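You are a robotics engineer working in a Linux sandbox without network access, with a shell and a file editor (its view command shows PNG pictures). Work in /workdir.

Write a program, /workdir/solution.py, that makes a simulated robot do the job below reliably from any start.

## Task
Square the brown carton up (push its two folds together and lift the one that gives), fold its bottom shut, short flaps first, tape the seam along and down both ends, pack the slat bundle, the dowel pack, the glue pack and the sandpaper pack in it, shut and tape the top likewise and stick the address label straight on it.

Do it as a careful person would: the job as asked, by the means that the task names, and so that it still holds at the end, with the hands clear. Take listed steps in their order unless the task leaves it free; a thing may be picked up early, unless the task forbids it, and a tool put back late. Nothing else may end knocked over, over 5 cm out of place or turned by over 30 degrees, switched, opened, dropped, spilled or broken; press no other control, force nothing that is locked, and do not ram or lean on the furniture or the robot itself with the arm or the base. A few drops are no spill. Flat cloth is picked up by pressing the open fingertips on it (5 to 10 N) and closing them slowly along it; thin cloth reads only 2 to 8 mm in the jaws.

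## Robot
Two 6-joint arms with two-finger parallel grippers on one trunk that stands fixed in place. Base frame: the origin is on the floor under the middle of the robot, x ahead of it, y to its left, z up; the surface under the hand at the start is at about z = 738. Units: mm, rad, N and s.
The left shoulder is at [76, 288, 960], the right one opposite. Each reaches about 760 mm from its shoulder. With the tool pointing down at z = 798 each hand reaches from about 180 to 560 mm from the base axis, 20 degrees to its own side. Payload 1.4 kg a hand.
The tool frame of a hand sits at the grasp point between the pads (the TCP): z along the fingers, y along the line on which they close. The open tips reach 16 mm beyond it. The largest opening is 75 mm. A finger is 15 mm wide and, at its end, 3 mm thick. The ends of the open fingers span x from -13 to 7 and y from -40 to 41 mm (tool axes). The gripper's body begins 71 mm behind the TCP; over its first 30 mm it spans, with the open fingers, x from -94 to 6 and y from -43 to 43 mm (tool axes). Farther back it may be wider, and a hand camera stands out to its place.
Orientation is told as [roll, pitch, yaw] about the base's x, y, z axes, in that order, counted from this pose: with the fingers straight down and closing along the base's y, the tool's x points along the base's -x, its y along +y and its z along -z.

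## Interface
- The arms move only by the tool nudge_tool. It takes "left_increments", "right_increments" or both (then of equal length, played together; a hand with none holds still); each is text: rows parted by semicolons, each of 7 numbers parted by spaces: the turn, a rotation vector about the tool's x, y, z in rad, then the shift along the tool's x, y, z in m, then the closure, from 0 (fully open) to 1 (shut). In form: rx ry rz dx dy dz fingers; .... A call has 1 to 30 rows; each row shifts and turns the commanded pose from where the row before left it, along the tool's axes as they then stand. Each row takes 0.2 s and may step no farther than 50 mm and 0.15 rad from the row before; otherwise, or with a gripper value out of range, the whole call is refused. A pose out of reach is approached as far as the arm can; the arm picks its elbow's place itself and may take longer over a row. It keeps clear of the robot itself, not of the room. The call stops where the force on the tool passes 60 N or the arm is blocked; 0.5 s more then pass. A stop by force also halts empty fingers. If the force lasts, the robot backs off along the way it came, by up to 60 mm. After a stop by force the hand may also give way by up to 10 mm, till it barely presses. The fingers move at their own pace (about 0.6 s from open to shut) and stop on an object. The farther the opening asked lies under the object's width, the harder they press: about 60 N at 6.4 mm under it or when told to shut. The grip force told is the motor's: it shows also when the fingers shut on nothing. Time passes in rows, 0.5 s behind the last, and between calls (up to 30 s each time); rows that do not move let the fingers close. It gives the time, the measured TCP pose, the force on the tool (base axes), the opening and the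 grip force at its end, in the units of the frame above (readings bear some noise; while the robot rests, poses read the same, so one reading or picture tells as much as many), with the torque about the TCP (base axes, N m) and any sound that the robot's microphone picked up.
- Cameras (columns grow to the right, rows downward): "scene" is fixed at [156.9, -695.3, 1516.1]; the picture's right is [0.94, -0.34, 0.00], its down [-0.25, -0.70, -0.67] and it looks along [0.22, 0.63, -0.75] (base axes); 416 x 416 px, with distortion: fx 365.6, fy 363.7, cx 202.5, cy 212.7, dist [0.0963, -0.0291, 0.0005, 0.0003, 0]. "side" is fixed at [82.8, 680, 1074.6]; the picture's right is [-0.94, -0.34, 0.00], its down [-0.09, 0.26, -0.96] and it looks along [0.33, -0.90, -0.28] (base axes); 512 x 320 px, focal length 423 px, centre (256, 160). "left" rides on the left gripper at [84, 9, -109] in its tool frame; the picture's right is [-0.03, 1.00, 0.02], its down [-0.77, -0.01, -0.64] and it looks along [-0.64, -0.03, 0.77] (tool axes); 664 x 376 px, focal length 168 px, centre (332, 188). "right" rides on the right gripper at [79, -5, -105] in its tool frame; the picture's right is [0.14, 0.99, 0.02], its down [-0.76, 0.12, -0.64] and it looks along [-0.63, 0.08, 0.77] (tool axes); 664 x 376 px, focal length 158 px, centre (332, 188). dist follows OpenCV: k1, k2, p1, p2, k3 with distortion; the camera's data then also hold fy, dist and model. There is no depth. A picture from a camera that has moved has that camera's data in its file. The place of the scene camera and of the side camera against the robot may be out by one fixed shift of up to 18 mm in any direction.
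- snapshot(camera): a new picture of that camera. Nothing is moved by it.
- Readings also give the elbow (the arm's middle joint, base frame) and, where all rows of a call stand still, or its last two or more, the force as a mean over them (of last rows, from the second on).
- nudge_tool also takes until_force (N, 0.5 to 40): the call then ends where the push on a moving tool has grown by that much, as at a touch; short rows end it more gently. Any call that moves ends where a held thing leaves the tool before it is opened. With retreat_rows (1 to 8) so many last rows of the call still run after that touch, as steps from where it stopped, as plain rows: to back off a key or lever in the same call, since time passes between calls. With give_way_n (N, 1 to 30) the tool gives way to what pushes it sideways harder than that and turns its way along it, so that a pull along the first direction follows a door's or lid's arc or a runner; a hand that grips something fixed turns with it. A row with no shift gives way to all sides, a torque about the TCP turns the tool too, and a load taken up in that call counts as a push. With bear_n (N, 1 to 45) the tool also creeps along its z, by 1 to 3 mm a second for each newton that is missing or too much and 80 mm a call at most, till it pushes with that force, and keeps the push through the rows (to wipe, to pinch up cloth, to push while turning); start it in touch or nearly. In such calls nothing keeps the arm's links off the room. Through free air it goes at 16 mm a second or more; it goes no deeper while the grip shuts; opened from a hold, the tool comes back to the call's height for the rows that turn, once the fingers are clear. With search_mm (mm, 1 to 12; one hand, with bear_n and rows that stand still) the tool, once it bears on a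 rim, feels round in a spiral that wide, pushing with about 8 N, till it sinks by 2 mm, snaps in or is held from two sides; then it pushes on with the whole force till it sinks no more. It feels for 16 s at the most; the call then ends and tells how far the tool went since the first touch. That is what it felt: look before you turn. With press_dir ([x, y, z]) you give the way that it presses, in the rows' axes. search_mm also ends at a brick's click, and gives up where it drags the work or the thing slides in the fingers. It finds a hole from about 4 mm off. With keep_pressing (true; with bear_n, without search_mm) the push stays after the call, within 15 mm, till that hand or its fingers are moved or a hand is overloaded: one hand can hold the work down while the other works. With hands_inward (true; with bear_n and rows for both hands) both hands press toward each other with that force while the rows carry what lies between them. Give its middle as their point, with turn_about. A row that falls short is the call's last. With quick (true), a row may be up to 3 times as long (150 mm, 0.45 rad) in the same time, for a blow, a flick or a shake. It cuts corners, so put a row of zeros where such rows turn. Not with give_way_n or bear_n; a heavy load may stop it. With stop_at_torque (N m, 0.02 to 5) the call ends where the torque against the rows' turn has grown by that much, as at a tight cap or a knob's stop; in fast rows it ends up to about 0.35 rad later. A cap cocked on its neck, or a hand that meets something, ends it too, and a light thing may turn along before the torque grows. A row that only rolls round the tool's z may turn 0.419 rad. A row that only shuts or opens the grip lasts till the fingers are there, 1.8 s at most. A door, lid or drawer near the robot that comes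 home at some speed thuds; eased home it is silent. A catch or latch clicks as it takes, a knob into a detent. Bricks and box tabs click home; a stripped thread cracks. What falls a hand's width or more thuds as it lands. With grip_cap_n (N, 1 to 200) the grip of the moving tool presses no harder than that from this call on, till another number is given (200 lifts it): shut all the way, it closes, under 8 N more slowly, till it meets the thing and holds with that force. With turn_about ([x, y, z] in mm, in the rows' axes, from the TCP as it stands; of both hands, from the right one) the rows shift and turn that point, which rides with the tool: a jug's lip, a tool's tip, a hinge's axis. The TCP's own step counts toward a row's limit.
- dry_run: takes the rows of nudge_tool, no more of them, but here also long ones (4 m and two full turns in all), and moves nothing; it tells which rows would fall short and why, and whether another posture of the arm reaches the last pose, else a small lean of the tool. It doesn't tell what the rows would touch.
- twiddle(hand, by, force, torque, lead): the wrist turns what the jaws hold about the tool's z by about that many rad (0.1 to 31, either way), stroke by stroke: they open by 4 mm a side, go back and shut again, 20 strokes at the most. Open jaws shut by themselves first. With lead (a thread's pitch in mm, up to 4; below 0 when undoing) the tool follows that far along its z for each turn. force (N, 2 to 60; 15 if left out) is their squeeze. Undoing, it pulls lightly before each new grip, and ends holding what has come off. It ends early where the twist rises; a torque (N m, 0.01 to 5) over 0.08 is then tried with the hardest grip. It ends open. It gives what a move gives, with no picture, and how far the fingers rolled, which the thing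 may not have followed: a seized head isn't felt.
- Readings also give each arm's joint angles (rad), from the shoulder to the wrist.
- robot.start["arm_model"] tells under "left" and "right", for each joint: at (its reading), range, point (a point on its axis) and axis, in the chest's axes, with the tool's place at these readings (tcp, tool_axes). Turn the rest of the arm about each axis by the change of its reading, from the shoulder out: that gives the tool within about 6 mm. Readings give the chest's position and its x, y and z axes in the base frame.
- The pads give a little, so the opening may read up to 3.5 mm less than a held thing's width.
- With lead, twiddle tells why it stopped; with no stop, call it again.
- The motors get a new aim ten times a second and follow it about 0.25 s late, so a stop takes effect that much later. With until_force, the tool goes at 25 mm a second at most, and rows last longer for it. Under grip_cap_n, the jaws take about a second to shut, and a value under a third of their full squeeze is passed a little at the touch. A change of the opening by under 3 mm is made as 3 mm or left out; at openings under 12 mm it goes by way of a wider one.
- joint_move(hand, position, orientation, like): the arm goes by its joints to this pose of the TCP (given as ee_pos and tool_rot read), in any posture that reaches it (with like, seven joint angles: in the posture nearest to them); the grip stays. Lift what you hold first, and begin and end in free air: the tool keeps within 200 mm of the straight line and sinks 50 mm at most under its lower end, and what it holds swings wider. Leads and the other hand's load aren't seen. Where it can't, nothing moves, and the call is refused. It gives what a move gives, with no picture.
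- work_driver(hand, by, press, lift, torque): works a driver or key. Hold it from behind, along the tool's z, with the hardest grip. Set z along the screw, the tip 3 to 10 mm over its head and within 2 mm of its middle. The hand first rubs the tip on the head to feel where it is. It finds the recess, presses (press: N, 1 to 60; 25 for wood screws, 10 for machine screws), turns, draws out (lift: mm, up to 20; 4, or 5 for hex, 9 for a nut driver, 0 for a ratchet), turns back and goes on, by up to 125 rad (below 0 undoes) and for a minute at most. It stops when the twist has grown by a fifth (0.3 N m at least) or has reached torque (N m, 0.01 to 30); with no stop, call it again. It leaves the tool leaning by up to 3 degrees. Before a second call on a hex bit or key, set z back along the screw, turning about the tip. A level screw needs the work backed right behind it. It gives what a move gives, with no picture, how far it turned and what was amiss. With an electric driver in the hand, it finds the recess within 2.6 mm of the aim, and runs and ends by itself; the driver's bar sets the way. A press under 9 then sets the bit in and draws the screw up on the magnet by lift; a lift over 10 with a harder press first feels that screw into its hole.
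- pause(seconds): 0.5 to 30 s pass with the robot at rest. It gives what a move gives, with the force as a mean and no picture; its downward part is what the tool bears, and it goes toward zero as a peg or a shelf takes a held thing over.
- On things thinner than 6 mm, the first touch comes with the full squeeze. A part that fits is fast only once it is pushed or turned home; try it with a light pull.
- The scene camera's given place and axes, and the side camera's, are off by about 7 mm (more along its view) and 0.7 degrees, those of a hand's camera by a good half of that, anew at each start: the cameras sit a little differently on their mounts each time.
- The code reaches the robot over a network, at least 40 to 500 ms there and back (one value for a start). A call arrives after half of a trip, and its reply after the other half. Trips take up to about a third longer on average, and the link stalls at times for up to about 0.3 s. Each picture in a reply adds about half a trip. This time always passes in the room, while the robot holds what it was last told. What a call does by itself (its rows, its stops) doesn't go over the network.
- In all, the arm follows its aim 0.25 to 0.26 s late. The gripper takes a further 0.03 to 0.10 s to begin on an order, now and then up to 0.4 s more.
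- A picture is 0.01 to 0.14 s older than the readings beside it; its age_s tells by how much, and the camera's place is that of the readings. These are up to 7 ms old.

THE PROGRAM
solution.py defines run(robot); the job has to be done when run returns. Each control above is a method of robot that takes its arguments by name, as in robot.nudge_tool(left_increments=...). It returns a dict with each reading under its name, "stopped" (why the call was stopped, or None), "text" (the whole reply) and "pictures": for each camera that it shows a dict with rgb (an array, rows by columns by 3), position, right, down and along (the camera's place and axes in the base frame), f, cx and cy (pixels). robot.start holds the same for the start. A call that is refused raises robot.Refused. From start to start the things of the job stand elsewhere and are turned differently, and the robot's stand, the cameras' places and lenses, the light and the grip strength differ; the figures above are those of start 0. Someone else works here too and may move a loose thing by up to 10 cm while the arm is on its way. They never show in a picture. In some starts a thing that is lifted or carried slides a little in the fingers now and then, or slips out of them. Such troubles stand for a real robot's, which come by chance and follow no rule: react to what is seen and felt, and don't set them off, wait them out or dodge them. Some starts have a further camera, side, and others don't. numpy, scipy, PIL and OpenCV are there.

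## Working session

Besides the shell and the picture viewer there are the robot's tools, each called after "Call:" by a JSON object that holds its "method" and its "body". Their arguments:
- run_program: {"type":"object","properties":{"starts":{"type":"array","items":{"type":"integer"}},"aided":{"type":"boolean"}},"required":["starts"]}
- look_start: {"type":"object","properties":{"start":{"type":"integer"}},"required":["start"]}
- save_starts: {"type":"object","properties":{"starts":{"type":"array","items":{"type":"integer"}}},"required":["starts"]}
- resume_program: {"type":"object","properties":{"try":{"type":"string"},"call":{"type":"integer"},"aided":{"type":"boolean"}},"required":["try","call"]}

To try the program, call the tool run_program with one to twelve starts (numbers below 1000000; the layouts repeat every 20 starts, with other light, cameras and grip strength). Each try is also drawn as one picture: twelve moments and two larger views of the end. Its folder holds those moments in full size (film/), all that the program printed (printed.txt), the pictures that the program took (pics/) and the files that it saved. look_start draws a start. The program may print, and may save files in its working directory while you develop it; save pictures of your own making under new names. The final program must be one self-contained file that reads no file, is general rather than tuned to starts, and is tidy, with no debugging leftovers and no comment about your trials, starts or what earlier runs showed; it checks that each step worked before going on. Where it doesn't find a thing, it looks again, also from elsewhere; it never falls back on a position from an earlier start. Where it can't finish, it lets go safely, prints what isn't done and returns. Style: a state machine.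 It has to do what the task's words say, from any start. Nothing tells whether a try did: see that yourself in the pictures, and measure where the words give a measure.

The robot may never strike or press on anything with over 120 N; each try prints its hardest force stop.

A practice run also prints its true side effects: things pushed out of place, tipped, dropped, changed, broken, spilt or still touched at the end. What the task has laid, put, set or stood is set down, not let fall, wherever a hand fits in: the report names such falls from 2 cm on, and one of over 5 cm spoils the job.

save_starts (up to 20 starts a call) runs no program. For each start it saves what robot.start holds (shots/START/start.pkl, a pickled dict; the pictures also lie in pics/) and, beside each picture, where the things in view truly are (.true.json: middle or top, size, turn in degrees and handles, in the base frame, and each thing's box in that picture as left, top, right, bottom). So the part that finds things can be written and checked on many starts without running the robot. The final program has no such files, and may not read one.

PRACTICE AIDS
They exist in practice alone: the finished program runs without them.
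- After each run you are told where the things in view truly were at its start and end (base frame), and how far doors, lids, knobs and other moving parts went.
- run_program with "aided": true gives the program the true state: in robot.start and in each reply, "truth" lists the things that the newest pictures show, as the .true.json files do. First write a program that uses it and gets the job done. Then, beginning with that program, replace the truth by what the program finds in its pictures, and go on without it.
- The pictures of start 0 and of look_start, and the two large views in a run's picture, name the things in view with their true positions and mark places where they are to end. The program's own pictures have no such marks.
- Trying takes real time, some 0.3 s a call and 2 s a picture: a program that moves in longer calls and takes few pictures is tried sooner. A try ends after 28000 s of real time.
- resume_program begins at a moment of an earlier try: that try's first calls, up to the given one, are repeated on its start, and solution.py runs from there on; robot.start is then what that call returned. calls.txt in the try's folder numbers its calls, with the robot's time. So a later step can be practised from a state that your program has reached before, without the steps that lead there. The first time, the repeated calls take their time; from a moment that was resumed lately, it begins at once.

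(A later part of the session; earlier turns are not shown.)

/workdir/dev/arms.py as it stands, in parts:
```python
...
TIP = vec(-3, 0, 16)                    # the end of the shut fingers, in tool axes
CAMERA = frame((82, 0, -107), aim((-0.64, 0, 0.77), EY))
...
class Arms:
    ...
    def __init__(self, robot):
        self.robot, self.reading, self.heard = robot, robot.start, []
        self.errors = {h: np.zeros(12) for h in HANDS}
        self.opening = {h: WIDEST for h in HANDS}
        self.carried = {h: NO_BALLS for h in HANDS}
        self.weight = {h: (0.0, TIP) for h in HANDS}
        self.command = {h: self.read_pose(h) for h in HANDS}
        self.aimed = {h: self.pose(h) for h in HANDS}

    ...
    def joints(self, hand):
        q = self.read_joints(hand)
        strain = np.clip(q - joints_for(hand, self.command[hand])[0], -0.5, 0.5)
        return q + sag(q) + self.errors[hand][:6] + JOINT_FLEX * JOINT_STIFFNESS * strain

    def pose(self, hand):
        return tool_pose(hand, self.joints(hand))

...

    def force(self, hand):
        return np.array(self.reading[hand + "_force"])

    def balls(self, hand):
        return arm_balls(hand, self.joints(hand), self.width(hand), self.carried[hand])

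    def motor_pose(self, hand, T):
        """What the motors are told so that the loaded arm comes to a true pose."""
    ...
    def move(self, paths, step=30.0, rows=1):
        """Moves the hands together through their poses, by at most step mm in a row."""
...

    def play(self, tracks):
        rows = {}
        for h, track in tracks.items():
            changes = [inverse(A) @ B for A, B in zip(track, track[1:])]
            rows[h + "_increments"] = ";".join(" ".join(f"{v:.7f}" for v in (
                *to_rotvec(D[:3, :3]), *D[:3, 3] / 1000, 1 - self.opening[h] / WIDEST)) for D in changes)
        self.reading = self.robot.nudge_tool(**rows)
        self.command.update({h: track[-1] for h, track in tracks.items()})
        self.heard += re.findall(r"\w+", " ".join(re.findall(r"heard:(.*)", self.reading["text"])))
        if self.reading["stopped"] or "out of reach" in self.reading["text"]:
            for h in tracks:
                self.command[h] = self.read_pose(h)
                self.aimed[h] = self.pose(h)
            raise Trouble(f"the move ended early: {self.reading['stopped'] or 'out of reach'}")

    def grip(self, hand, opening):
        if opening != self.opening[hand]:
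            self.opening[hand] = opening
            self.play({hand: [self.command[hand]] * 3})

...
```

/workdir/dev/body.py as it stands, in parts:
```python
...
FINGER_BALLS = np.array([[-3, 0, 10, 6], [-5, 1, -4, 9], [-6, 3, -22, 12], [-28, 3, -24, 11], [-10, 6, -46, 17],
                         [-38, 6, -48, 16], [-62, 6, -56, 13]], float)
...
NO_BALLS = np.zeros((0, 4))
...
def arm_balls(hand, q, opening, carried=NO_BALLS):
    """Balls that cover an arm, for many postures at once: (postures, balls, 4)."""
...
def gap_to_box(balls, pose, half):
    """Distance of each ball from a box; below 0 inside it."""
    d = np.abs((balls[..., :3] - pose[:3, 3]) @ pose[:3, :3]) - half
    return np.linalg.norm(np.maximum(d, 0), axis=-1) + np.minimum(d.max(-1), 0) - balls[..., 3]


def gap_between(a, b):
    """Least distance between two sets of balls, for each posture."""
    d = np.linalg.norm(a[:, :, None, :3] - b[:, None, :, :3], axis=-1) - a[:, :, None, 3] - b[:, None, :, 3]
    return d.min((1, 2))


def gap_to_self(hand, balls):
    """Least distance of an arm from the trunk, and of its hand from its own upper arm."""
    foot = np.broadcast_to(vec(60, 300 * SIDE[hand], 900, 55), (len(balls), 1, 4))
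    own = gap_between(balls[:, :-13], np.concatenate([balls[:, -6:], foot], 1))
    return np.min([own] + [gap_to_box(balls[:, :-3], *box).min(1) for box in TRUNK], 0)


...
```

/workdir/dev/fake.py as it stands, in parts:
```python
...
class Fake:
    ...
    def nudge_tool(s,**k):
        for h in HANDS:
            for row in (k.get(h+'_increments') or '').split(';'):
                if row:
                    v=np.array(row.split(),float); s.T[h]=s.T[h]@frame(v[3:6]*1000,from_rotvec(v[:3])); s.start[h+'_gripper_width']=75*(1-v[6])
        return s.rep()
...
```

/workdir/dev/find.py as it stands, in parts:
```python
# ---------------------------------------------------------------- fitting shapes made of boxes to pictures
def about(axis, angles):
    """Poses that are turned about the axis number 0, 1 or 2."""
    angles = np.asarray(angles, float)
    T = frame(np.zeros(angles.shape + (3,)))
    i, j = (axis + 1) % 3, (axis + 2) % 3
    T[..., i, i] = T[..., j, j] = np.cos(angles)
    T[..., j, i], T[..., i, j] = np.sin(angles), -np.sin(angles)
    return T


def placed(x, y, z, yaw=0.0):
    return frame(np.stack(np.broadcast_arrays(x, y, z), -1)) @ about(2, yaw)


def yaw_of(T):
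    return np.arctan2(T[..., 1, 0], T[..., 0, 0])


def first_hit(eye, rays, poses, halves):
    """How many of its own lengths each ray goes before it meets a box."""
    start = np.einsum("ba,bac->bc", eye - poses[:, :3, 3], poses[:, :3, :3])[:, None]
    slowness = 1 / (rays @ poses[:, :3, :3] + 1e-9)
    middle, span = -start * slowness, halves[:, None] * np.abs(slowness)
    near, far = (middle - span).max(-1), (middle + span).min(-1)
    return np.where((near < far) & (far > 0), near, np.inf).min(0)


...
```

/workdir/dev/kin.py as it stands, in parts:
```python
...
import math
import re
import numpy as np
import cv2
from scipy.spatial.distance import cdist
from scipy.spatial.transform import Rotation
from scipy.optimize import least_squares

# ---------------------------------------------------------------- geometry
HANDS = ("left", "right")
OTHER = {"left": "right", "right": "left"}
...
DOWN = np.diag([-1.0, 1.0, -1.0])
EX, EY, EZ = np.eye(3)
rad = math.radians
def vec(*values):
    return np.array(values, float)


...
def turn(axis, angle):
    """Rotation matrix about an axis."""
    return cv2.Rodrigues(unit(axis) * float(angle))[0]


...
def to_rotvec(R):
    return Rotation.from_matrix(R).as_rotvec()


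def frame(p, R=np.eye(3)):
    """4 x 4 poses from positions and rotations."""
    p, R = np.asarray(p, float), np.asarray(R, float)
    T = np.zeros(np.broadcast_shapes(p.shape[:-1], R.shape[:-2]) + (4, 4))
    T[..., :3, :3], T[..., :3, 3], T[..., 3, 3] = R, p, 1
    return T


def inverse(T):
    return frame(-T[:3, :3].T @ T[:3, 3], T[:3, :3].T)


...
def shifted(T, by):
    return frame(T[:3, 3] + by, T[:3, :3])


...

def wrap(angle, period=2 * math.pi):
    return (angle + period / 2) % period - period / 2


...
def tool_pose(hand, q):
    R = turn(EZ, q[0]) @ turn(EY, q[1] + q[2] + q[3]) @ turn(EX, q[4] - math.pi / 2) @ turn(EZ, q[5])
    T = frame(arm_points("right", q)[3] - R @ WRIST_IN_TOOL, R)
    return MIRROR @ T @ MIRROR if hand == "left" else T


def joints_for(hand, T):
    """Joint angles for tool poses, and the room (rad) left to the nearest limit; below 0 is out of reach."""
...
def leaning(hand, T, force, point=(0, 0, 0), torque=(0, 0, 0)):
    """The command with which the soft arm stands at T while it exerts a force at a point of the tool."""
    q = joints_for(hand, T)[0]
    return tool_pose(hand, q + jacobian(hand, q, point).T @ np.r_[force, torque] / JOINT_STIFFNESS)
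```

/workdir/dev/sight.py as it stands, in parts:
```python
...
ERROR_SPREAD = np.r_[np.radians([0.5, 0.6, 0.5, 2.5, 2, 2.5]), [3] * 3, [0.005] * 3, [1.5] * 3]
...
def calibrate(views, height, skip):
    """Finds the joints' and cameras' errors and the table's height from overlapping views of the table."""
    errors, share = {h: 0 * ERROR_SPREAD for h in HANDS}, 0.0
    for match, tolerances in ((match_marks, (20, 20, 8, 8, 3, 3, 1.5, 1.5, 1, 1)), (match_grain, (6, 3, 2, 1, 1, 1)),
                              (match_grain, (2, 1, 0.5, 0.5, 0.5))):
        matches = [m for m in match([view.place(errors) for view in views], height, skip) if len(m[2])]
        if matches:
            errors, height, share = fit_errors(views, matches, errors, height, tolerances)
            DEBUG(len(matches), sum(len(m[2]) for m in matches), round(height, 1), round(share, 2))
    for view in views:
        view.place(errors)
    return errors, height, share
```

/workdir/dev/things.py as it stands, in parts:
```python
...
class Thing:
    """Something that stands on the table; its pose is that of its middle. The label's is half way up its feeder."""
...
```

```bash
cd /workdir
for r in 028 031 035 037; do echo "=== $r"; d=$(ls -d runs/${r}_*); [ $r = 031 -o $r = 035 ] && sed -n '/^def main/,$p' $d/solution.py | grep -v '^CMD' | head -24;  grep -E "snap|turn" $d/out.txt | cut -c4-110 | head -24; done
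```

```text
=== 028
snap 0 side K[371 -37 829] rpy[ 6  0 90] lw=87
snap 1 scene K[371 -37 829] rpy[ 6  0 90] lw=87
snap 2 right K[371 -37 829] rpy[ 6  0 90] lw=87
snap 3 right K[371 -37 829] rpy[ 6  0 90] lw=87
snap 4 scene K[377 -34 831] rpy[ 6  0 93] bbf=-24 lw=85
snap 5 scene K[335 -33 874] rpy[  7   0 116] bbf=-19 lw=85
snap 6 scene K[292 -37 894] rpy[  6   0 134] bbf=-17 lw=84
snap 7 scene K[247 -38 901] rpy[  5   0 154] bbf=-12 lw=81
snap 8 scene K[249 -40 892] rpy[  4   0 161] bbf=-9 lw=79
snap 9 scene K[250 -39 883] rpy[  3   0 173] bbf=-3 lw=78
snap 10 scene K[247 -36 879] rpy[  0   0 179] bbf=-4 lw=81
snap 11 side K[247 -36 879] rpy[  0   0 179] bbf=-4 lw=81
=== 031
def main(x):
    x.snap('scene','side'); B=upB(x.K)
    x.travel('left',frame([300,220,1000],aim([.3,-.2,-1],-EX)),1)
    x.travel('right',frame([270,-90,1045],aim([0,.6,-1],-EY)),.3)
    T=frame([280,-50,985],aim([0,.6,-1],-EY)); x.go(right=T,quiet=True); x.go(gr=1,n=4)
    B2=frame([378,10,877],turn(EZ,rad(-58)))
    x.go(right=[blend(B,B2,s)@inverse(B)@T for s in np.linspace(0,1,12)]); x.go(gr=.4,n=3,quiet=True); x.go(right=x.cmd['right']@frame([0,0,-60],turn(EX,.35)),quiet=True)
    x.snap('scene','side'); B=upB(x.K) if not hasattr(x.r,'rep') else B2
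    x.K=B@frame([0,0,0],turn(EZ,math.pi/2))
    side={'right':3,'left':1}; R={}
    def pt(h,a,out=0): return apply(flap_frame(B,side[h],a),[6+out,35,66])
    for h in HANDS: R[h]=best_turn(h,[(pt(h,a,o),carton_boxes(B,[80,a,80,a])) for a,o in((0,20),(0,0),(30,0),(60,0),(90,0))])
    def P(h,a,F=0,out=0): return leaning(h,frame(pt(h,a,out)-R[h]@TIP,R[h]),-F*flap_frame(B,side[h],a)[:3,0],TIP)
    for h in HANDS: x.travel(h,P(h,0,0,25),1)
    a0=0
    for a,F in ((20,1),(40,2),(60,3),(80,4),(95,5)):
        x.go(*[[P(h,k,F) for k in np.linspace(a0,a,6)] for h in HANDS]); a0=a; x.snap('scene','side')
    x.r.pause(seconds=5); x.snap('side')
    x.go(*[[P(h,k) for k in np.linspace(90,40,8)]+[P(h,40,0,30)] for h in HANDS]); x.snap('scene','side')
snap 0 scene K[364 -33 877] rpy[   0    0 -180] lbf=75 lw=89 rbf=73
snap 1 side K[364 -33 877] rpy[   0    0 -180] lbf=75 lw=89 rbf=73
snap 2 scene K[374   1 877] rpy[ 30   0 180] lbf=75 lw=88 rbf=73
snap 3 side K[374   1 877] rpy[ 30   0 180] lbf=75 lw=88 rbf=73
turn left 26 az -82 tilt 50 cam[-1.  -0.1  0. ]
turn right 27 az  26 tilt 30 cam[-0.8 -0.4 -0.5]
snap 4 scene K[369  16 877] rpy[ 45   0 180] bbf=8 btf=3 fbf=9 lbf=75 lw=90 rbf=73
snap 5 side K[369  16 877] rpy[ 45   0 180] bbf=8 btf=3 fbf=9 lbf=75 lw=90 rbf=73
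snap 6 scene K[369  17 877] rpy[ 49   0 180] bbf=8 btf=3 fbf=9 lbf=75 lw=90 rbf=73
snap 7 side K[369  17 877] rpy[ 49   0 180] bbf=8 btf=3 fbf=9 lbf=75 lw=90 rbf=73
snap 8 scene K[371  19 877] rpy[  49    0 -180] bbf=8 btf=5 fbf=9 lbf=75 lw=90 rbf=73
snap 9 side K[371  19 877] rpy[  49    0 -180] bbf=8 btf=5 fbf=9 lbf=75 lw=90 rbf=73
snap 10 scene K[377  26 876] rpy[  49    0 -180] bbf=8 btf=11 fbf=9 ftf=-8 lbf=75 lw=90 rbf=74
snap 11 side K[377  26 876] rpy[  49    0 -180] bbf=8 btf=11 fbf=9 ftf=-8 lbf=75 lw=90 rbf=74
snap 12 scene K[387  30 875] rpy[  51    0 -179] bbf=8 btf=18 fbf=10 ftf=-4 lbf=76 lw=90 rbf=74
snap 13 side K[387  30 875] rpy[  51    0 -179] bbf=8 btf=18 fbf=10 ftf=-4 lbf=76 lw=90 rbf=74
snap 14 side K[387  30 875] rpy[  51    0 -179] bbf=8 btf=18 fbf=10 ftf=-4 lbf=76 lw=90 rbf=75
snap 15 scene K[345  13 880] rpy[  64    0 -178] bbf=5 btf=5 fbf=5 lbf=75 lw=89 rbf=74
snap 16 side K[345  13 880] rpy[  64    0 -178] bbf=5 btf=5 fbf=5 lbf=75 lw=89 rbf=74
=== 035
def main(x):
    x.snap('scene','side')
    fold(x,{'right':3,'left':1},((0,0),(30,2),(60,4),(92,7)),lambda a:[90,a,90,a])
snap 0 scene K[376  -1 877] rpy[ 30   0 180] lbf=95 lw=88 rbf=103
snap 1 side K[376  -1 877] rpy[ 30   0 180] lbf=95 lw=88 rbf=103
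turn gap 49 l 27 az -86 tilt 60 cam[-1.   0.1 -0.2] r 27 az  26 tilt 30 cam[ 0.6 -0.8  0.1]
snap 2 side K[376  -1 877] rpy[ 30   0 180] btf=3 lbf=95 lw=88 rbf=103
snap 3 side K[376  -1 877] rpy[ 30   0 180] btf=3 lbf=95 lw=88 rbf=103
snap 4 side K[377   2 877] rpy[ 33   0 180] bbf=14 btf=4 fbf=12 lbf=95 lw=88 rbf=103
snap 5 side K[382   7 877] rpy[  35    0 -180] bbf=38 btf=5 fbf=4 ftf=-3 lbf=95 lw=88 rbf=103
snap 6 side K[397  17 875] rpy[  35    0 -180] bbf=90 btf=16 ftf=-13 lbf=95 lw=88 rbf=103
snap 7 side K[407  29 877] rpy[  36    0 -180] bbf=53 btf=6 lbf=95 lw=88 rbf=103
=== 037
snap 0 scene K[376  -1 877] rpy[ 30   0 180] lbf=95 lw=88 rbf=103
snap 1 side K[376  -1 877] rpy[ 30   0 180] lbf=95 lw=88 rbf=103
turn (-75,-102,-1) 25.929272931118135 60
snap 2 side K[367  -6 878] rpy[ 29   0 180] fbf=13 lbf=95 lw=89 rbf=103
snap 3 side K[368  -6 877] rpy[  29    0 -180] fbf=28 lbf=95 lw=89 rbf=103
snap 4 side K[367  -7 878] rpy[ 29   0 180] fbf=42 lbf=95 lw=89 rbf=103
snap 5 side K[366  -7 877] rpy[ 29   0 180] fbf=57 ftf=3 lbf=95 lw=89 rbf=103
snap 6 side K[364  -7 877] rpy[  29    0 -180] fbf=31 lbf=95 lw=89 rbf=103
turn (60,102,1) 25.888574670113993 50
snap 7 side K[363  -7 878] rpy[ 30   0 180] bbf=15 fbf=31 lbf=95 lw=88 rbf=103
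snap 8 side K[363  -7 878] rpy[  30    0 -180] bbf=30 fbf=31 lbf=95 lw=88 rbf=103
snap 9 side K[364  -5 878] rpy[ 30  -1 180] bbf=44 fbf=31 lbf=95 lw=88 rbf=103
snap 10 side K[364  -6 878] rpy[  30    0 -180] bbf=49 fbf=31 lbf=95 lw=88 rbf=103
snap 11 side K[364  -6 877] rpy[ 30   0 180] bbf=26 fbf=31 lbf=95 lw=88 rbf=103
turn gap 35 l 27 az -86 tilt 60 cam[ 0.5  0.5 -0.8] r 27 az  29 tilt 60 cam[-0.1 -0.6 -0.7]
snap 12 side K[364  -7 877] rpy[ 30   0 180] bbf=26 fbf=31 lbf=95 lw=88 rbf=103
snap 13 side K[364  -7 877] rpy[  30    0 -180] bbf=26 fbf=31 lbf=95 lw=88 rbf=103
snap 14 side K[370  -5 877] rpy[ 31   0 180] bbf=39 btf=4 fbf=49 lbf=95 lw=88 rbf=103
snap 15 side K[368  -6 877] rpy[ 31   0 180] bbf=56 btf=3 fbf=78 lbf=95 lw=88 rbf=103
snap 16 side K[374  -2 877] rpy[  31    0 -180] bbf=83 btf=7 fbf=90 lbf=95 lw=88 rbf=103
snap 17 side K[366  -7 877] rpy[ 31   0 180] bbf=48 fbf=53 lbf=95 lw=88 rbf=103
```

```bash
cd /workdir/dev; cp kin.py old/kin_v1.py; cp arms.py old/arms_v1.py; python3 - <<'E'
s=open('find.py').read()
a=s.index('def about('); b=s.index('def first_hit'); geo=s[a:b]; s=s[:a]+s[b:]; open('find.py','w').write(s)
k=open('kin.py').read()
k=k.replace('def inverse(T):\n    return frame(-T[:3, :3].T @ T[:3, 3], T[:3, :3].T)',geo+'def inverse(T):\n    return np.linalg.inv(T)')
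k=k.replace("    return frame(T[:3, 3] + by, T[:3, :3])","    return frame(by) @ T")
k=k.replace("import re\n","import re\nfrom typing import NamedTuple\n\n").replace("from scipy.optimize import least_squares\n","")
k=k.replace('''def wrap(''','''def apart(A, B):
    """How far two poses differ, in mm; a turn counts as it shows 120 mm from its axis."""
    return np.linalg.norm(A[:3, 3] - B[:3, 3]) + 120 * np.linalg.norm(to_rotvec(A[:3, :3].T @ B[:3, :3]))


def wrap(''')
open('kin.py','w').write(k)
s=open('sight.py').read().replace('apart','clear'); open('sight.py','w').write(s)
s=open('arms.py').read()
s=s.replace("{h: np.zeros(12) for h in HANDS}","{h: 0 * ERROR_SPREAD for h in HANDS}")
s=s.replace("return tool_pose(hand, self.joints(hand))","return shifted(tool_pose(hand, self.joints(hand)), self.errors[hand][12:])")
s=s.replace("self.width(hand), self.carried[hand])\n\n    def motor","self.width(hand), self.carried[hand]) + (*self.errors[hand][12:], 0)\n\n    def motor")
s=s.replace("        q = joints_for(hand, T)[0]\n        weight","        q = joints_for(hand, shifted(T, -self.errors[hand][12:]))[0]\n        weight")
s=s.replace("def play(self, tracks):","def play(self, tracks, **settings):").replace("nudge_tool(**rows)","nudge_tool(**rows, **settings)")
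s=s.replace("def grip(self, hand, opening):","def grip(self, hand, opening, force=200):").replace("self.play({hand: [self.command[hand]] * 3})","self.play({hand: [self.command[hand]] * 3}, grip_cap_n=force)")
s=s.replace('''    def force(self, hand):
        return np.array(self.reading[hand + "_force"])

''','')
open('arms.py','w').write(s)
E
cat > carton.py <<'E'


# ---------------------------------------------------------------- the carton
SQUARE = math.pi / 2
REACH_OF_WALL, HINGE_HEIGHT, FLAP, TOP = (122.0, 87.0), (46.5, 50.5), 86.0, 52.5


class Carton(NamedTuple):
    """Its x runs along the seam and its z toward the end in work. That end points up, or sideways at a square pitch.

    The sides are numbered round z from +x, so 0 and 2 bear the short flaps. A flap's angle grows as it is folded in."""
    x: float
    y: float
    floor: float
    yaw: float
    pitch: float = 0.0
    shear: float = 0.0
    flap0: float = 0.0
    flap1: float = 0.0
    flap2: float = 0.0
    flap3: float = 0.0
    other_flaps: float = 0.0

    def angle(self, side):
        return self[6 + side]

    def folded(self, sides, angle):
        return self._replace(**{f"flap{side}": angle for side in sides})

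    def moved(self, place):
        return self._replace(x=place[..., 0, 3], y=place[..., 1, 3], yaw=yaw_of(place))

    def place(self):
        return placed(self.x, self.y, self.floor, self.yaw)

    def pose(self):
        height = ((REACH_OF_WALL[1] * np.cos(self.shear) + 2) * np.abs(np.sin(self.pitch))
                  + (TOP + (FLAP - 2) * np.cos(self.other_flaps)) * np.cos(self.pitch))
        return placed(self.x, self.y, self.floor + height, self.yaw) @ about(0, self.pitch)

    def hinge(self, side, angle=0.0):
        """The pose of a flap at this angle: x out of its outer face, z from the middle of the hinge to its edge."""
        reach, height = REACH_OF_WALL[side % 2], HINGE_HEIGHT[side % 2]
        wall = (placed(reach * np.sin(self.shear), reach * np.cos(self.shear), height, SQUARE) if side % 2
                else placed(reach, 0, height, -self.shear))
        return self.pose() @ about(2, math.pi * (side // 2)) @ wall @ about(1, -angle)

    def boxes(self, without=()):
        boxes = []
        for side in range(4):
            hinge, width, height = self.hinge(side), REACH_OF_WALL[1 - side % 2], HINGE_HEIGHT[side % 2]
            flap = vec(2, width - 4, FLAP / 2)
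            boxes += [(hinge @ placed(0, 0, -height), vec(2, width, height)),
                      (hinge @ placed(0, 0, -2 * height) @ about(1, self.other_flaps) @ placed(0, 0, -FLAP / 2), flap)]
            if side not in without:
                boxes.append((hinge @ about(1, -self.angle(side)) @ placed(0, 0, FLAP / 2), flap))
        return boxes
E
cat > plan.py <<'E'


# ---------------------------------------------------------------- choosing how to hold the hands
TURNS = np.array([turn(EZ, heading) @ turn(EY, -rad(tilt)) @ DOWN @ turn(EZ, rad(roll)) for tilt in range(0, 100, 10)
                  for heading in np.linspace(0, 2 * math.pi, max(1, int(30 * math.sin(rad(tilt)))), endpoint=False)
                  for roll in range(0, 360, 15)])
AMPLE, ENOUGH = 25.0, 8.0               # ratings: hundredths of a rad from the joints' limits, or mm of room


class Options(NamedTuple):
    """Ways for one hand to go through the stages of a move."""
    poses: np.ndarray                   # (ways, stages, 4, 4)
    opening: float = 0.0
    carried: np.ndarray = NO_BALLS
    touching: int = 2                   # so many of a finger's balls, from its tip on, may touch things
    liking: np.ndarray = 0.0


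def tips_at(points, turns):
    """Tool poses that put the fingertips at each of the points, with each of the turns."""
    return frame(np.asarray(points, float) - (turns @ TIP)[..., None, :], turns[..., None, :, :])


def rate(hand, options, scenes):
    """How much room each way leaves; scenes holds the boxes that stand about at each stage."""
    q, margin = joints_for(hand, options.poses)
    score = np.minimum(100 * margin.min(1), AMPLE)
    tips = [len(options.carried) + first + k for first in (0, len(FINGER_BALLS)) for k in range(options.touching)]
    for stage, boxes in enumerate(scenes):
        alive = np.flatnonzero(score > 0)
        if len(alive):
            balls = arm_balls(hand, q[alive, stage], options.opening, options.carried)
            solid = np.delete(balls, tips, 1)
            score[alive] = np.min([score[alive], gap_to_self(hand, balls) - 5]
                                  + [2 * gap_to_box(solid, *box).min(1) + ENOUGH for box in boxes], 0)
    return score + (score >= ENOUGH) * (3 * np.minimum(margin.min(1), 0.6) + options.liking - np.min(options.liking))


def sweep(hand, options, ways):
    """The arm's balls in these ways: (stages, ways, balls, 4)."""
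    return np.array([arm_balls(hand, q, options.opening, options.carried)
                     for q in joints_for(hand, options.poses[ways])[0].swapaxes(0, 1)])


def choose(options, scenes):
    """The best way for each of one or two hands that work at once, and the rating of that choice."""
    scores = {h: rate(h, o, scenes) for h, o in options.items()}
    best = min(s.max() for s in scores.values()), {h: s.argmax() for h, s in scores.items()}
    if len(options) == 1 or best[0] < ENOUGH:
        return best
    rng, found = np.random.default_rng(0), []
    ways = {h: np.argsort(-s - 12 * rng.random(len(s)) * (s >= ENOUGH))[:min(150, (s >= ENOUGH).sum())] for h, s in scores.items()}
    balls = {h: sweep(h, options[h], ways[h]) for h in HANDS}
    for attempt in range(4):
        now = {h: rng.integers(len(ways[h])) if attempt else scores[h][ways[h]].argmax() for h in HANDS}
        for h in (HANDS * 2)[attempt % 2:][:3]:
            other = OTHER[h]
            gap = np.min([gap_between(a, b[now[other], None]) for a, b in zip(balls[h], balls[other])], 0) - 10
            own, others = scores[h][ways[h]], scores[other][ways[other][now[other]]]
            least = np.minimum(gap, np.minimum(own, others))
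            merit = np.minimum(least, AMPLE) + 0.05 * np.minimum(gap, 50) + 0.2 * (own + others)
            now[h] = merit.argmax()
        found.append((merit.max(), least[now[h]], {h: ways[h][now[h]] for h in HANDS}))
    return max(found, key=lambda f: f[0])[1:]


def viewpoints(target, distances, count=4000):
    """Tool poses from which the hand's camera sees a target past the fingers."""
    rng = np.random.default_rng(0)
    spread = lambda low, high: np.radians(rng.uniform(low, high, count))
    return (frame(target) @ about(2, spread(0, 360)) @ about(1, spread(115, 160)) @ placed(0, 0, -rng.uniform(*distances, count))
            @ about(2, spread(0, 360)) @ about(0, spread(-24, -14)) @ about(1, spread(-28, 28)) @ inverse(CAMERA))
E
grep -h ">>" ../runs/039*/out.txt ../runs/040*/out.txt | head -12 | cut -c1-200; grep -v -E "snap|>>" ../runs/040*/out.txt | cut -c1-130 | head -34; head -5 ../runs/046*/calls.txt;  tail -3 ../runs/046*/calls.txt
```

```text
  >> ['heard: rip']
  >> ['heard: rip']
  >> ['heard: rip,rip,rip']
  >> ['heard: rip,rip']
  >> ['heard: snap']
  >> ['heard: rip']
  >> ['heard: rip']
  >> ['heard: rip']
  >> ['heard: snap']
  >> ['heard: rip']
  >> ['heard: rip']
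  >> ['heard: rip']
turn 10.045966769475882 az -98 tilt 50 cam[-1.  -0.   0.2]
l t494 [469,52,937] err [5,-24,72] [-12,-2,1] F [-2,0,14] w 0.0 
[165   0 -70] 45 -> [168.   1. -65.] tilt 45 ax [ 0. -1.] F [ 0.2  0.5 -4. ] L [-0.9 -1.  14.9]
[140   0 -70] 45 -> [143.   1. -66.] tilt 45 ax [ 0. -1.] F [ 0.6  1.3 -4.2] L [-0.6  0.1 13.1]
[137   0 -70] 45 (-2,0,0) -> [139.   1. -66.] tilt 45 ax [-0. -1.] F [ 2.2  0.9 -3.1] L [-1.4 -0.1 13.8]
[137   0 -70] 45 (-3,0,0) -> [138.   2. -66.] tilt 45 ax [-0. -1.] F [ 3.7  1.3 -3.5] L [-0.6 -0.8 15.6]
[137   0 -70] 45 (-4,0,0) -> [137.   2. -66.] tilt 45 ax [-0. -1.] F [ 3.7  0.3 -3.4] L [-0.7  0.4 15.1]
[137   0 -70] 45 (-5,0,0) -> [136.   2. -66.] tilt 45 ax [-0. -1.] F [ 4.9  0.4 -4.9] L [-2.4  0.5 14.6]
[137   0 -70] 45 (-6,0,0) -> [135.   2. -66.] tilt 46 ax [-0. -1.] F [ 4.5 -0.7 -4.6] L [-1.4 -0.  15.9]
[137   0 -60] 45 (-5,0,0) -> [136.  -1. -61.] tilt 46 ax [-1.  0.] F [ 4.2 -0.2 -5.3] L [-0.7  0.1 14. ]
[137   0 -50] 45 (-5,0,0) -> [136.  -1. -50.] tilt 46 ax [-1. -0.] F [ 4.3 -1.1 -4. ] L [-0.3  0.  14.8]
[137   0 -40] 45 (-5,0,0) -> [136.  -1. -41.] tilt 46 ax [-1. -0.] F [ 5.2 -0.9 -3.5] L [-1.3  0.1 14.7]
[137   0 -30] 45 (-5,0,0) -> [136.  -1. -32.] tilt 46 ax [-1. -0.] F [ 4.2 -0.3 -5.4] L [-1.   0.3 15. ]
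[137   0 -20] 45 (-5,0,0) -> [136.  -1. -23.] tilt 46 ax [-1.  0.] F [ 5.3  1.  -5.1] L [-1.9 -0.2 14.4]
[137   0 -10] 45 (-5,0,0) -> [136.  -1. -12.] tilt 46 ax [-1. -0.] F [ 4.6 -0.7 -4.8] L [-1.7 -0.9 15.1]
[137   0   0] 45 (-5,0,0) -> [136.  -1.  -2.] tilt 46 ax [-1.  0.] F [ 4.8 -0.5 -3.9] L [-1.5  1.5 14.2]
[160   0   0] 45 -> [160.   1.   6.] tilt 45 ax [-0. -1.] F [-0.8 -0.6 -4.8] L [-0.5 -0.4 13.4]
[-100    0   60] 20 -> [-102.   -2.   68.] tilt 21 ax [ 0. -1.] F [ 0.6 -0.6 -3. ] L [-0.7  0.1 14.1]
[-100    0   20] 20 -> [-103.    2.   30.] tilt 21 ax [ 0. -1.] F [-0.9  0.9 -3.2] L [-1.1 -0.4 13.2]
[-100    0   20] 10 (0,0,-5) -> [-104.   -1.   27.] tilt 11 ax [ 0. -1.] F [ 0.4 -0.7  1.5] L [-2.5 -0.9 12.7]
[-110    0   20] 10 (0,0,-5) -> [-108.   -1.   27.] tilt 11 ax [-1. -1.] F [ 0.8 -1.6  0.8] L [-0.8 -0.3 13.1]
[-120    0   20] 10 (0,0,-5) -> [-116.   -1.   26.] tilt 10 ax [-1. -1.] F [ 0.7 -1.1  0.4] L [-0.6  1.5 13.3]
  !! self [ 15.6 137.9  -3.1]
[-148    0   -5] -14 -> [-151.   -1.   -2.] tilt -14 ax [ 0. -0.] F [-1.   1.5 -4. ] L [-1.1 -0.4 14.1]
[-145    0   -5] -14 (2,0,0) -> [-145.   -1.   -1.] tilt -14 ax [-0. -0.] F [-3.1  0.8 -4.5] L [-2.1 -1.1 13.5]
[-145    0   -5] -14 (3,0,0) -> [-145.   -1.    0.] tilt -14 ax [-0. -0.] F [-2.5  0.4 -3. ] L [-0.5 -1.2 12.9]
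[-145    0   -5] -14 (4,0,0) -> [-144.   -1.   -0.] tilt -15 ax [-0. -0.] F [-2.6 -0.6 -4.6] L [-1.4 -1.  11.9]
[-145    0   -5] -14 (5,0,0) -> [-143.   -1.   -0.] tilt -15 ax [-0. -0.] F [-3.6  0.4 -4. ] L [-1.  -1.2 12.8]
[-145    0  -15] -14 (5,0,0) -> [-143.   -1.   -4.] tilt -14 ax [-0. -0.] F [-4.1 -0.8 -3.5] L [-0.5 -0.9 12.8]
[-145    0  -25] -14 (5,0,0) -> [-144.   -1.  -14.] tilt -14 ax [-0. -1.] F [-3.5  0.1 -3.3] L [-2.  -1.1 12.4]
[-145    0  -35] -14 (5,0,0) -> [-144.   -1.  -24.] tilt -14 ax [-0. -0.] F [-3.9  0.8 -3.1] L [-0.7 -0.6 13.1]
[-145    0  -45] -14 (5,0,0) -> [-144.   -1.  -32.] tilt -14 ax [-0. -1.] F [-5.8  0.7 -3.5] L [-0.4 -1.  13.3]
[-145    0  -55] -14 (5,0,0) -> [-144.    0.  -41.] tilt -14 ax [-0. -1.] F [-3.9 -0.6 -2.9] L [-1.3 -0.6 12.9]
[-145    0  -65] -14 (5,0,0) -> [-144.    1.  -49.] tilt -13 ax [-1. -2.] F [-2.8 -0.6 -3. ] L [-0.1 -1.  12.6]
1 2.0 s nudge_tool
2 3.2 s nudge_tool
3 4.0 s nudge_tool
4 6.9 s nudge_tool
5 8.1 s nudge_tool
414 674.6 s snapshot
415 676.5 s nudge_tool
416 676.6 s snapshot
```

```bash
cd /workdir; ls -la dev; wc -l dev/*.py
```

```text
total 372
drwxr-xr-x 3 agent agent  4096 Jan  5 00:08 .
drwxr-xr-x 8 agent agent  4096 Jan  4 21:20 ..
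-rw-r--r-- 1 agent agent  5952 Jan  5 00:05 arms.py
-rw-r--r-- 1 agent agent 18420 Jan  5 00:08 bench.py
-rw-r--r-- 1 agent agent  5054 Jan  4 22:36 body.py
-rwxr-xr-x 1 agent agent   110 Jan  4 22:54 c.sh
-rw-r--r-- 1 agent agent  1580 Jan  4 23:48 c1.py
-rw-r--r-- 1 agent agent   872 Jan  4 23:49 c2.py
-rw-r--r-- 1 agent agent  1191 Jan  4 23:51 c3.py
-rw-r--r-- 1 agent agent  7640 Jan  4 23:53 cal.pkl
-rw-r--r-- 1 agent agent  2405 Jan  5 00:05 carton.py
-rw-r--r-- 1 agent agent   288 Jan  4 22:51 cmd.py
-rw-r--r-- 1 agent agent  2499 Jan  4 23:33 design.py
-rw-r--r-- 1 agent agent  1476 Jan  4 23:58 f1.py
-rw-r--r-- 1 agent agent  1354 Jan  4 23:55 f2.py
-rw-r--r-- 1 agent agent  2214 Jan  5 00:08 fake.py
-rw-r--r-- 1 agent agent  6654 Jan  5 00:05 find.py
-rw-r--r-- 1 agent agent 41492 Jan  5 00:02 found.pkl
-rw-r--r-- 1 agent agent  7169 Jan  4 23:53 gauge.pkl
-rw-r--r-- 1 agent agent  1032 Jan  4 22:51 gun.py
-rw-r--r-- 1 agent agent  7940 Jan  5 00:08 hook.py
-rw-r--r-- 1 agent agent 33513 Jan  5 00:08 job.py
-rw-r--r-- 1 agent agent  5601 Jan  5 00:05 kin.py
-rw-r--r-- 1 agent agent 73476 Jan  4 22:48 lay.pkl
-rw-r--r-- 1 agent agent  1459 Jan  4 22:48 lay.py
-rw-r--r-- 1 agent agent   922 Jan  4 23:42 m1.py
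-rw-r--r-- 1 agent agent   440 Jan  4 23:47 m2.py
-rwxr-xr-x 1 agent agent   310 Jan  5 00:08 mk.sh
-rwxr-xr-x 1 agent agent   114 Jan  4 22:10 mkx.sh
-rwxr-xr-x 1 agent agent    84 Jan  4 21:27 o.sh
drwxr-xr-x 2 agent agent  4096 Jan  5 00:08 old
-rw-r--r-- 1 agent agent  4030 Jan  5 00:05 plan.py
-rw-r--r-- 1 agent agent  1415 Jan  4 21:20 sheet.py
-rw-r--r-- 1 agent agent  9989 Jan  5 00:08 sight.py
-rw-r--r-- 1 agent agent  2271 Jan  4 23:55 sv.py
-rw-r--r-- 1 agent agent  4654 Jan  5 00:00 things.py
-rw-r--r-- 1 agent agent  1967 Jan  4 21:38 viz.py
-rw-r--r-- 1 agent agent  1186 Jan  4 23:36 x1.py
-rw-r--r-- 1 agent agent  2317 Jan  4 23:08 x_flip1.py
-rw-r--r-- 1 agent agent  2839 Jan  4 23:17 x_flip2.py
-rw-r--r-- 1 agent agent 14109 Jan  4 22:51 xlib.py
   119 dev/arms.py
   335 dev/bench.py
    95 dev/body.py
    16 dev/c1.py
     9 dev/c2.py
    16 dev/c3.py
    57 dev/carton.py
     3 dev/cmd.py
    25 dev/design.py
    17 dev/f1.py
    14 dev/f2.py
    34 dev/fake.py
   117 dev/find.py
    12 dev/gun.py
   118 dev/hook.py
   577 dev/job.py
   162 dev/kin.py
    23 dev/lay.py
    12 dev/m1.py
     7 dev/m2.py
    72 dev/plan.py
    24 dev/sheet.py
   175 dev/sight.py
    35 dev/sv.py
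    82 dev/things.py
    33 dev/viz.py
    16 dev/x1.py
    33 dev/x_flip1.py
    37 dev/x_flip2.py
   232 dev/xlib.py
  2507 total
```

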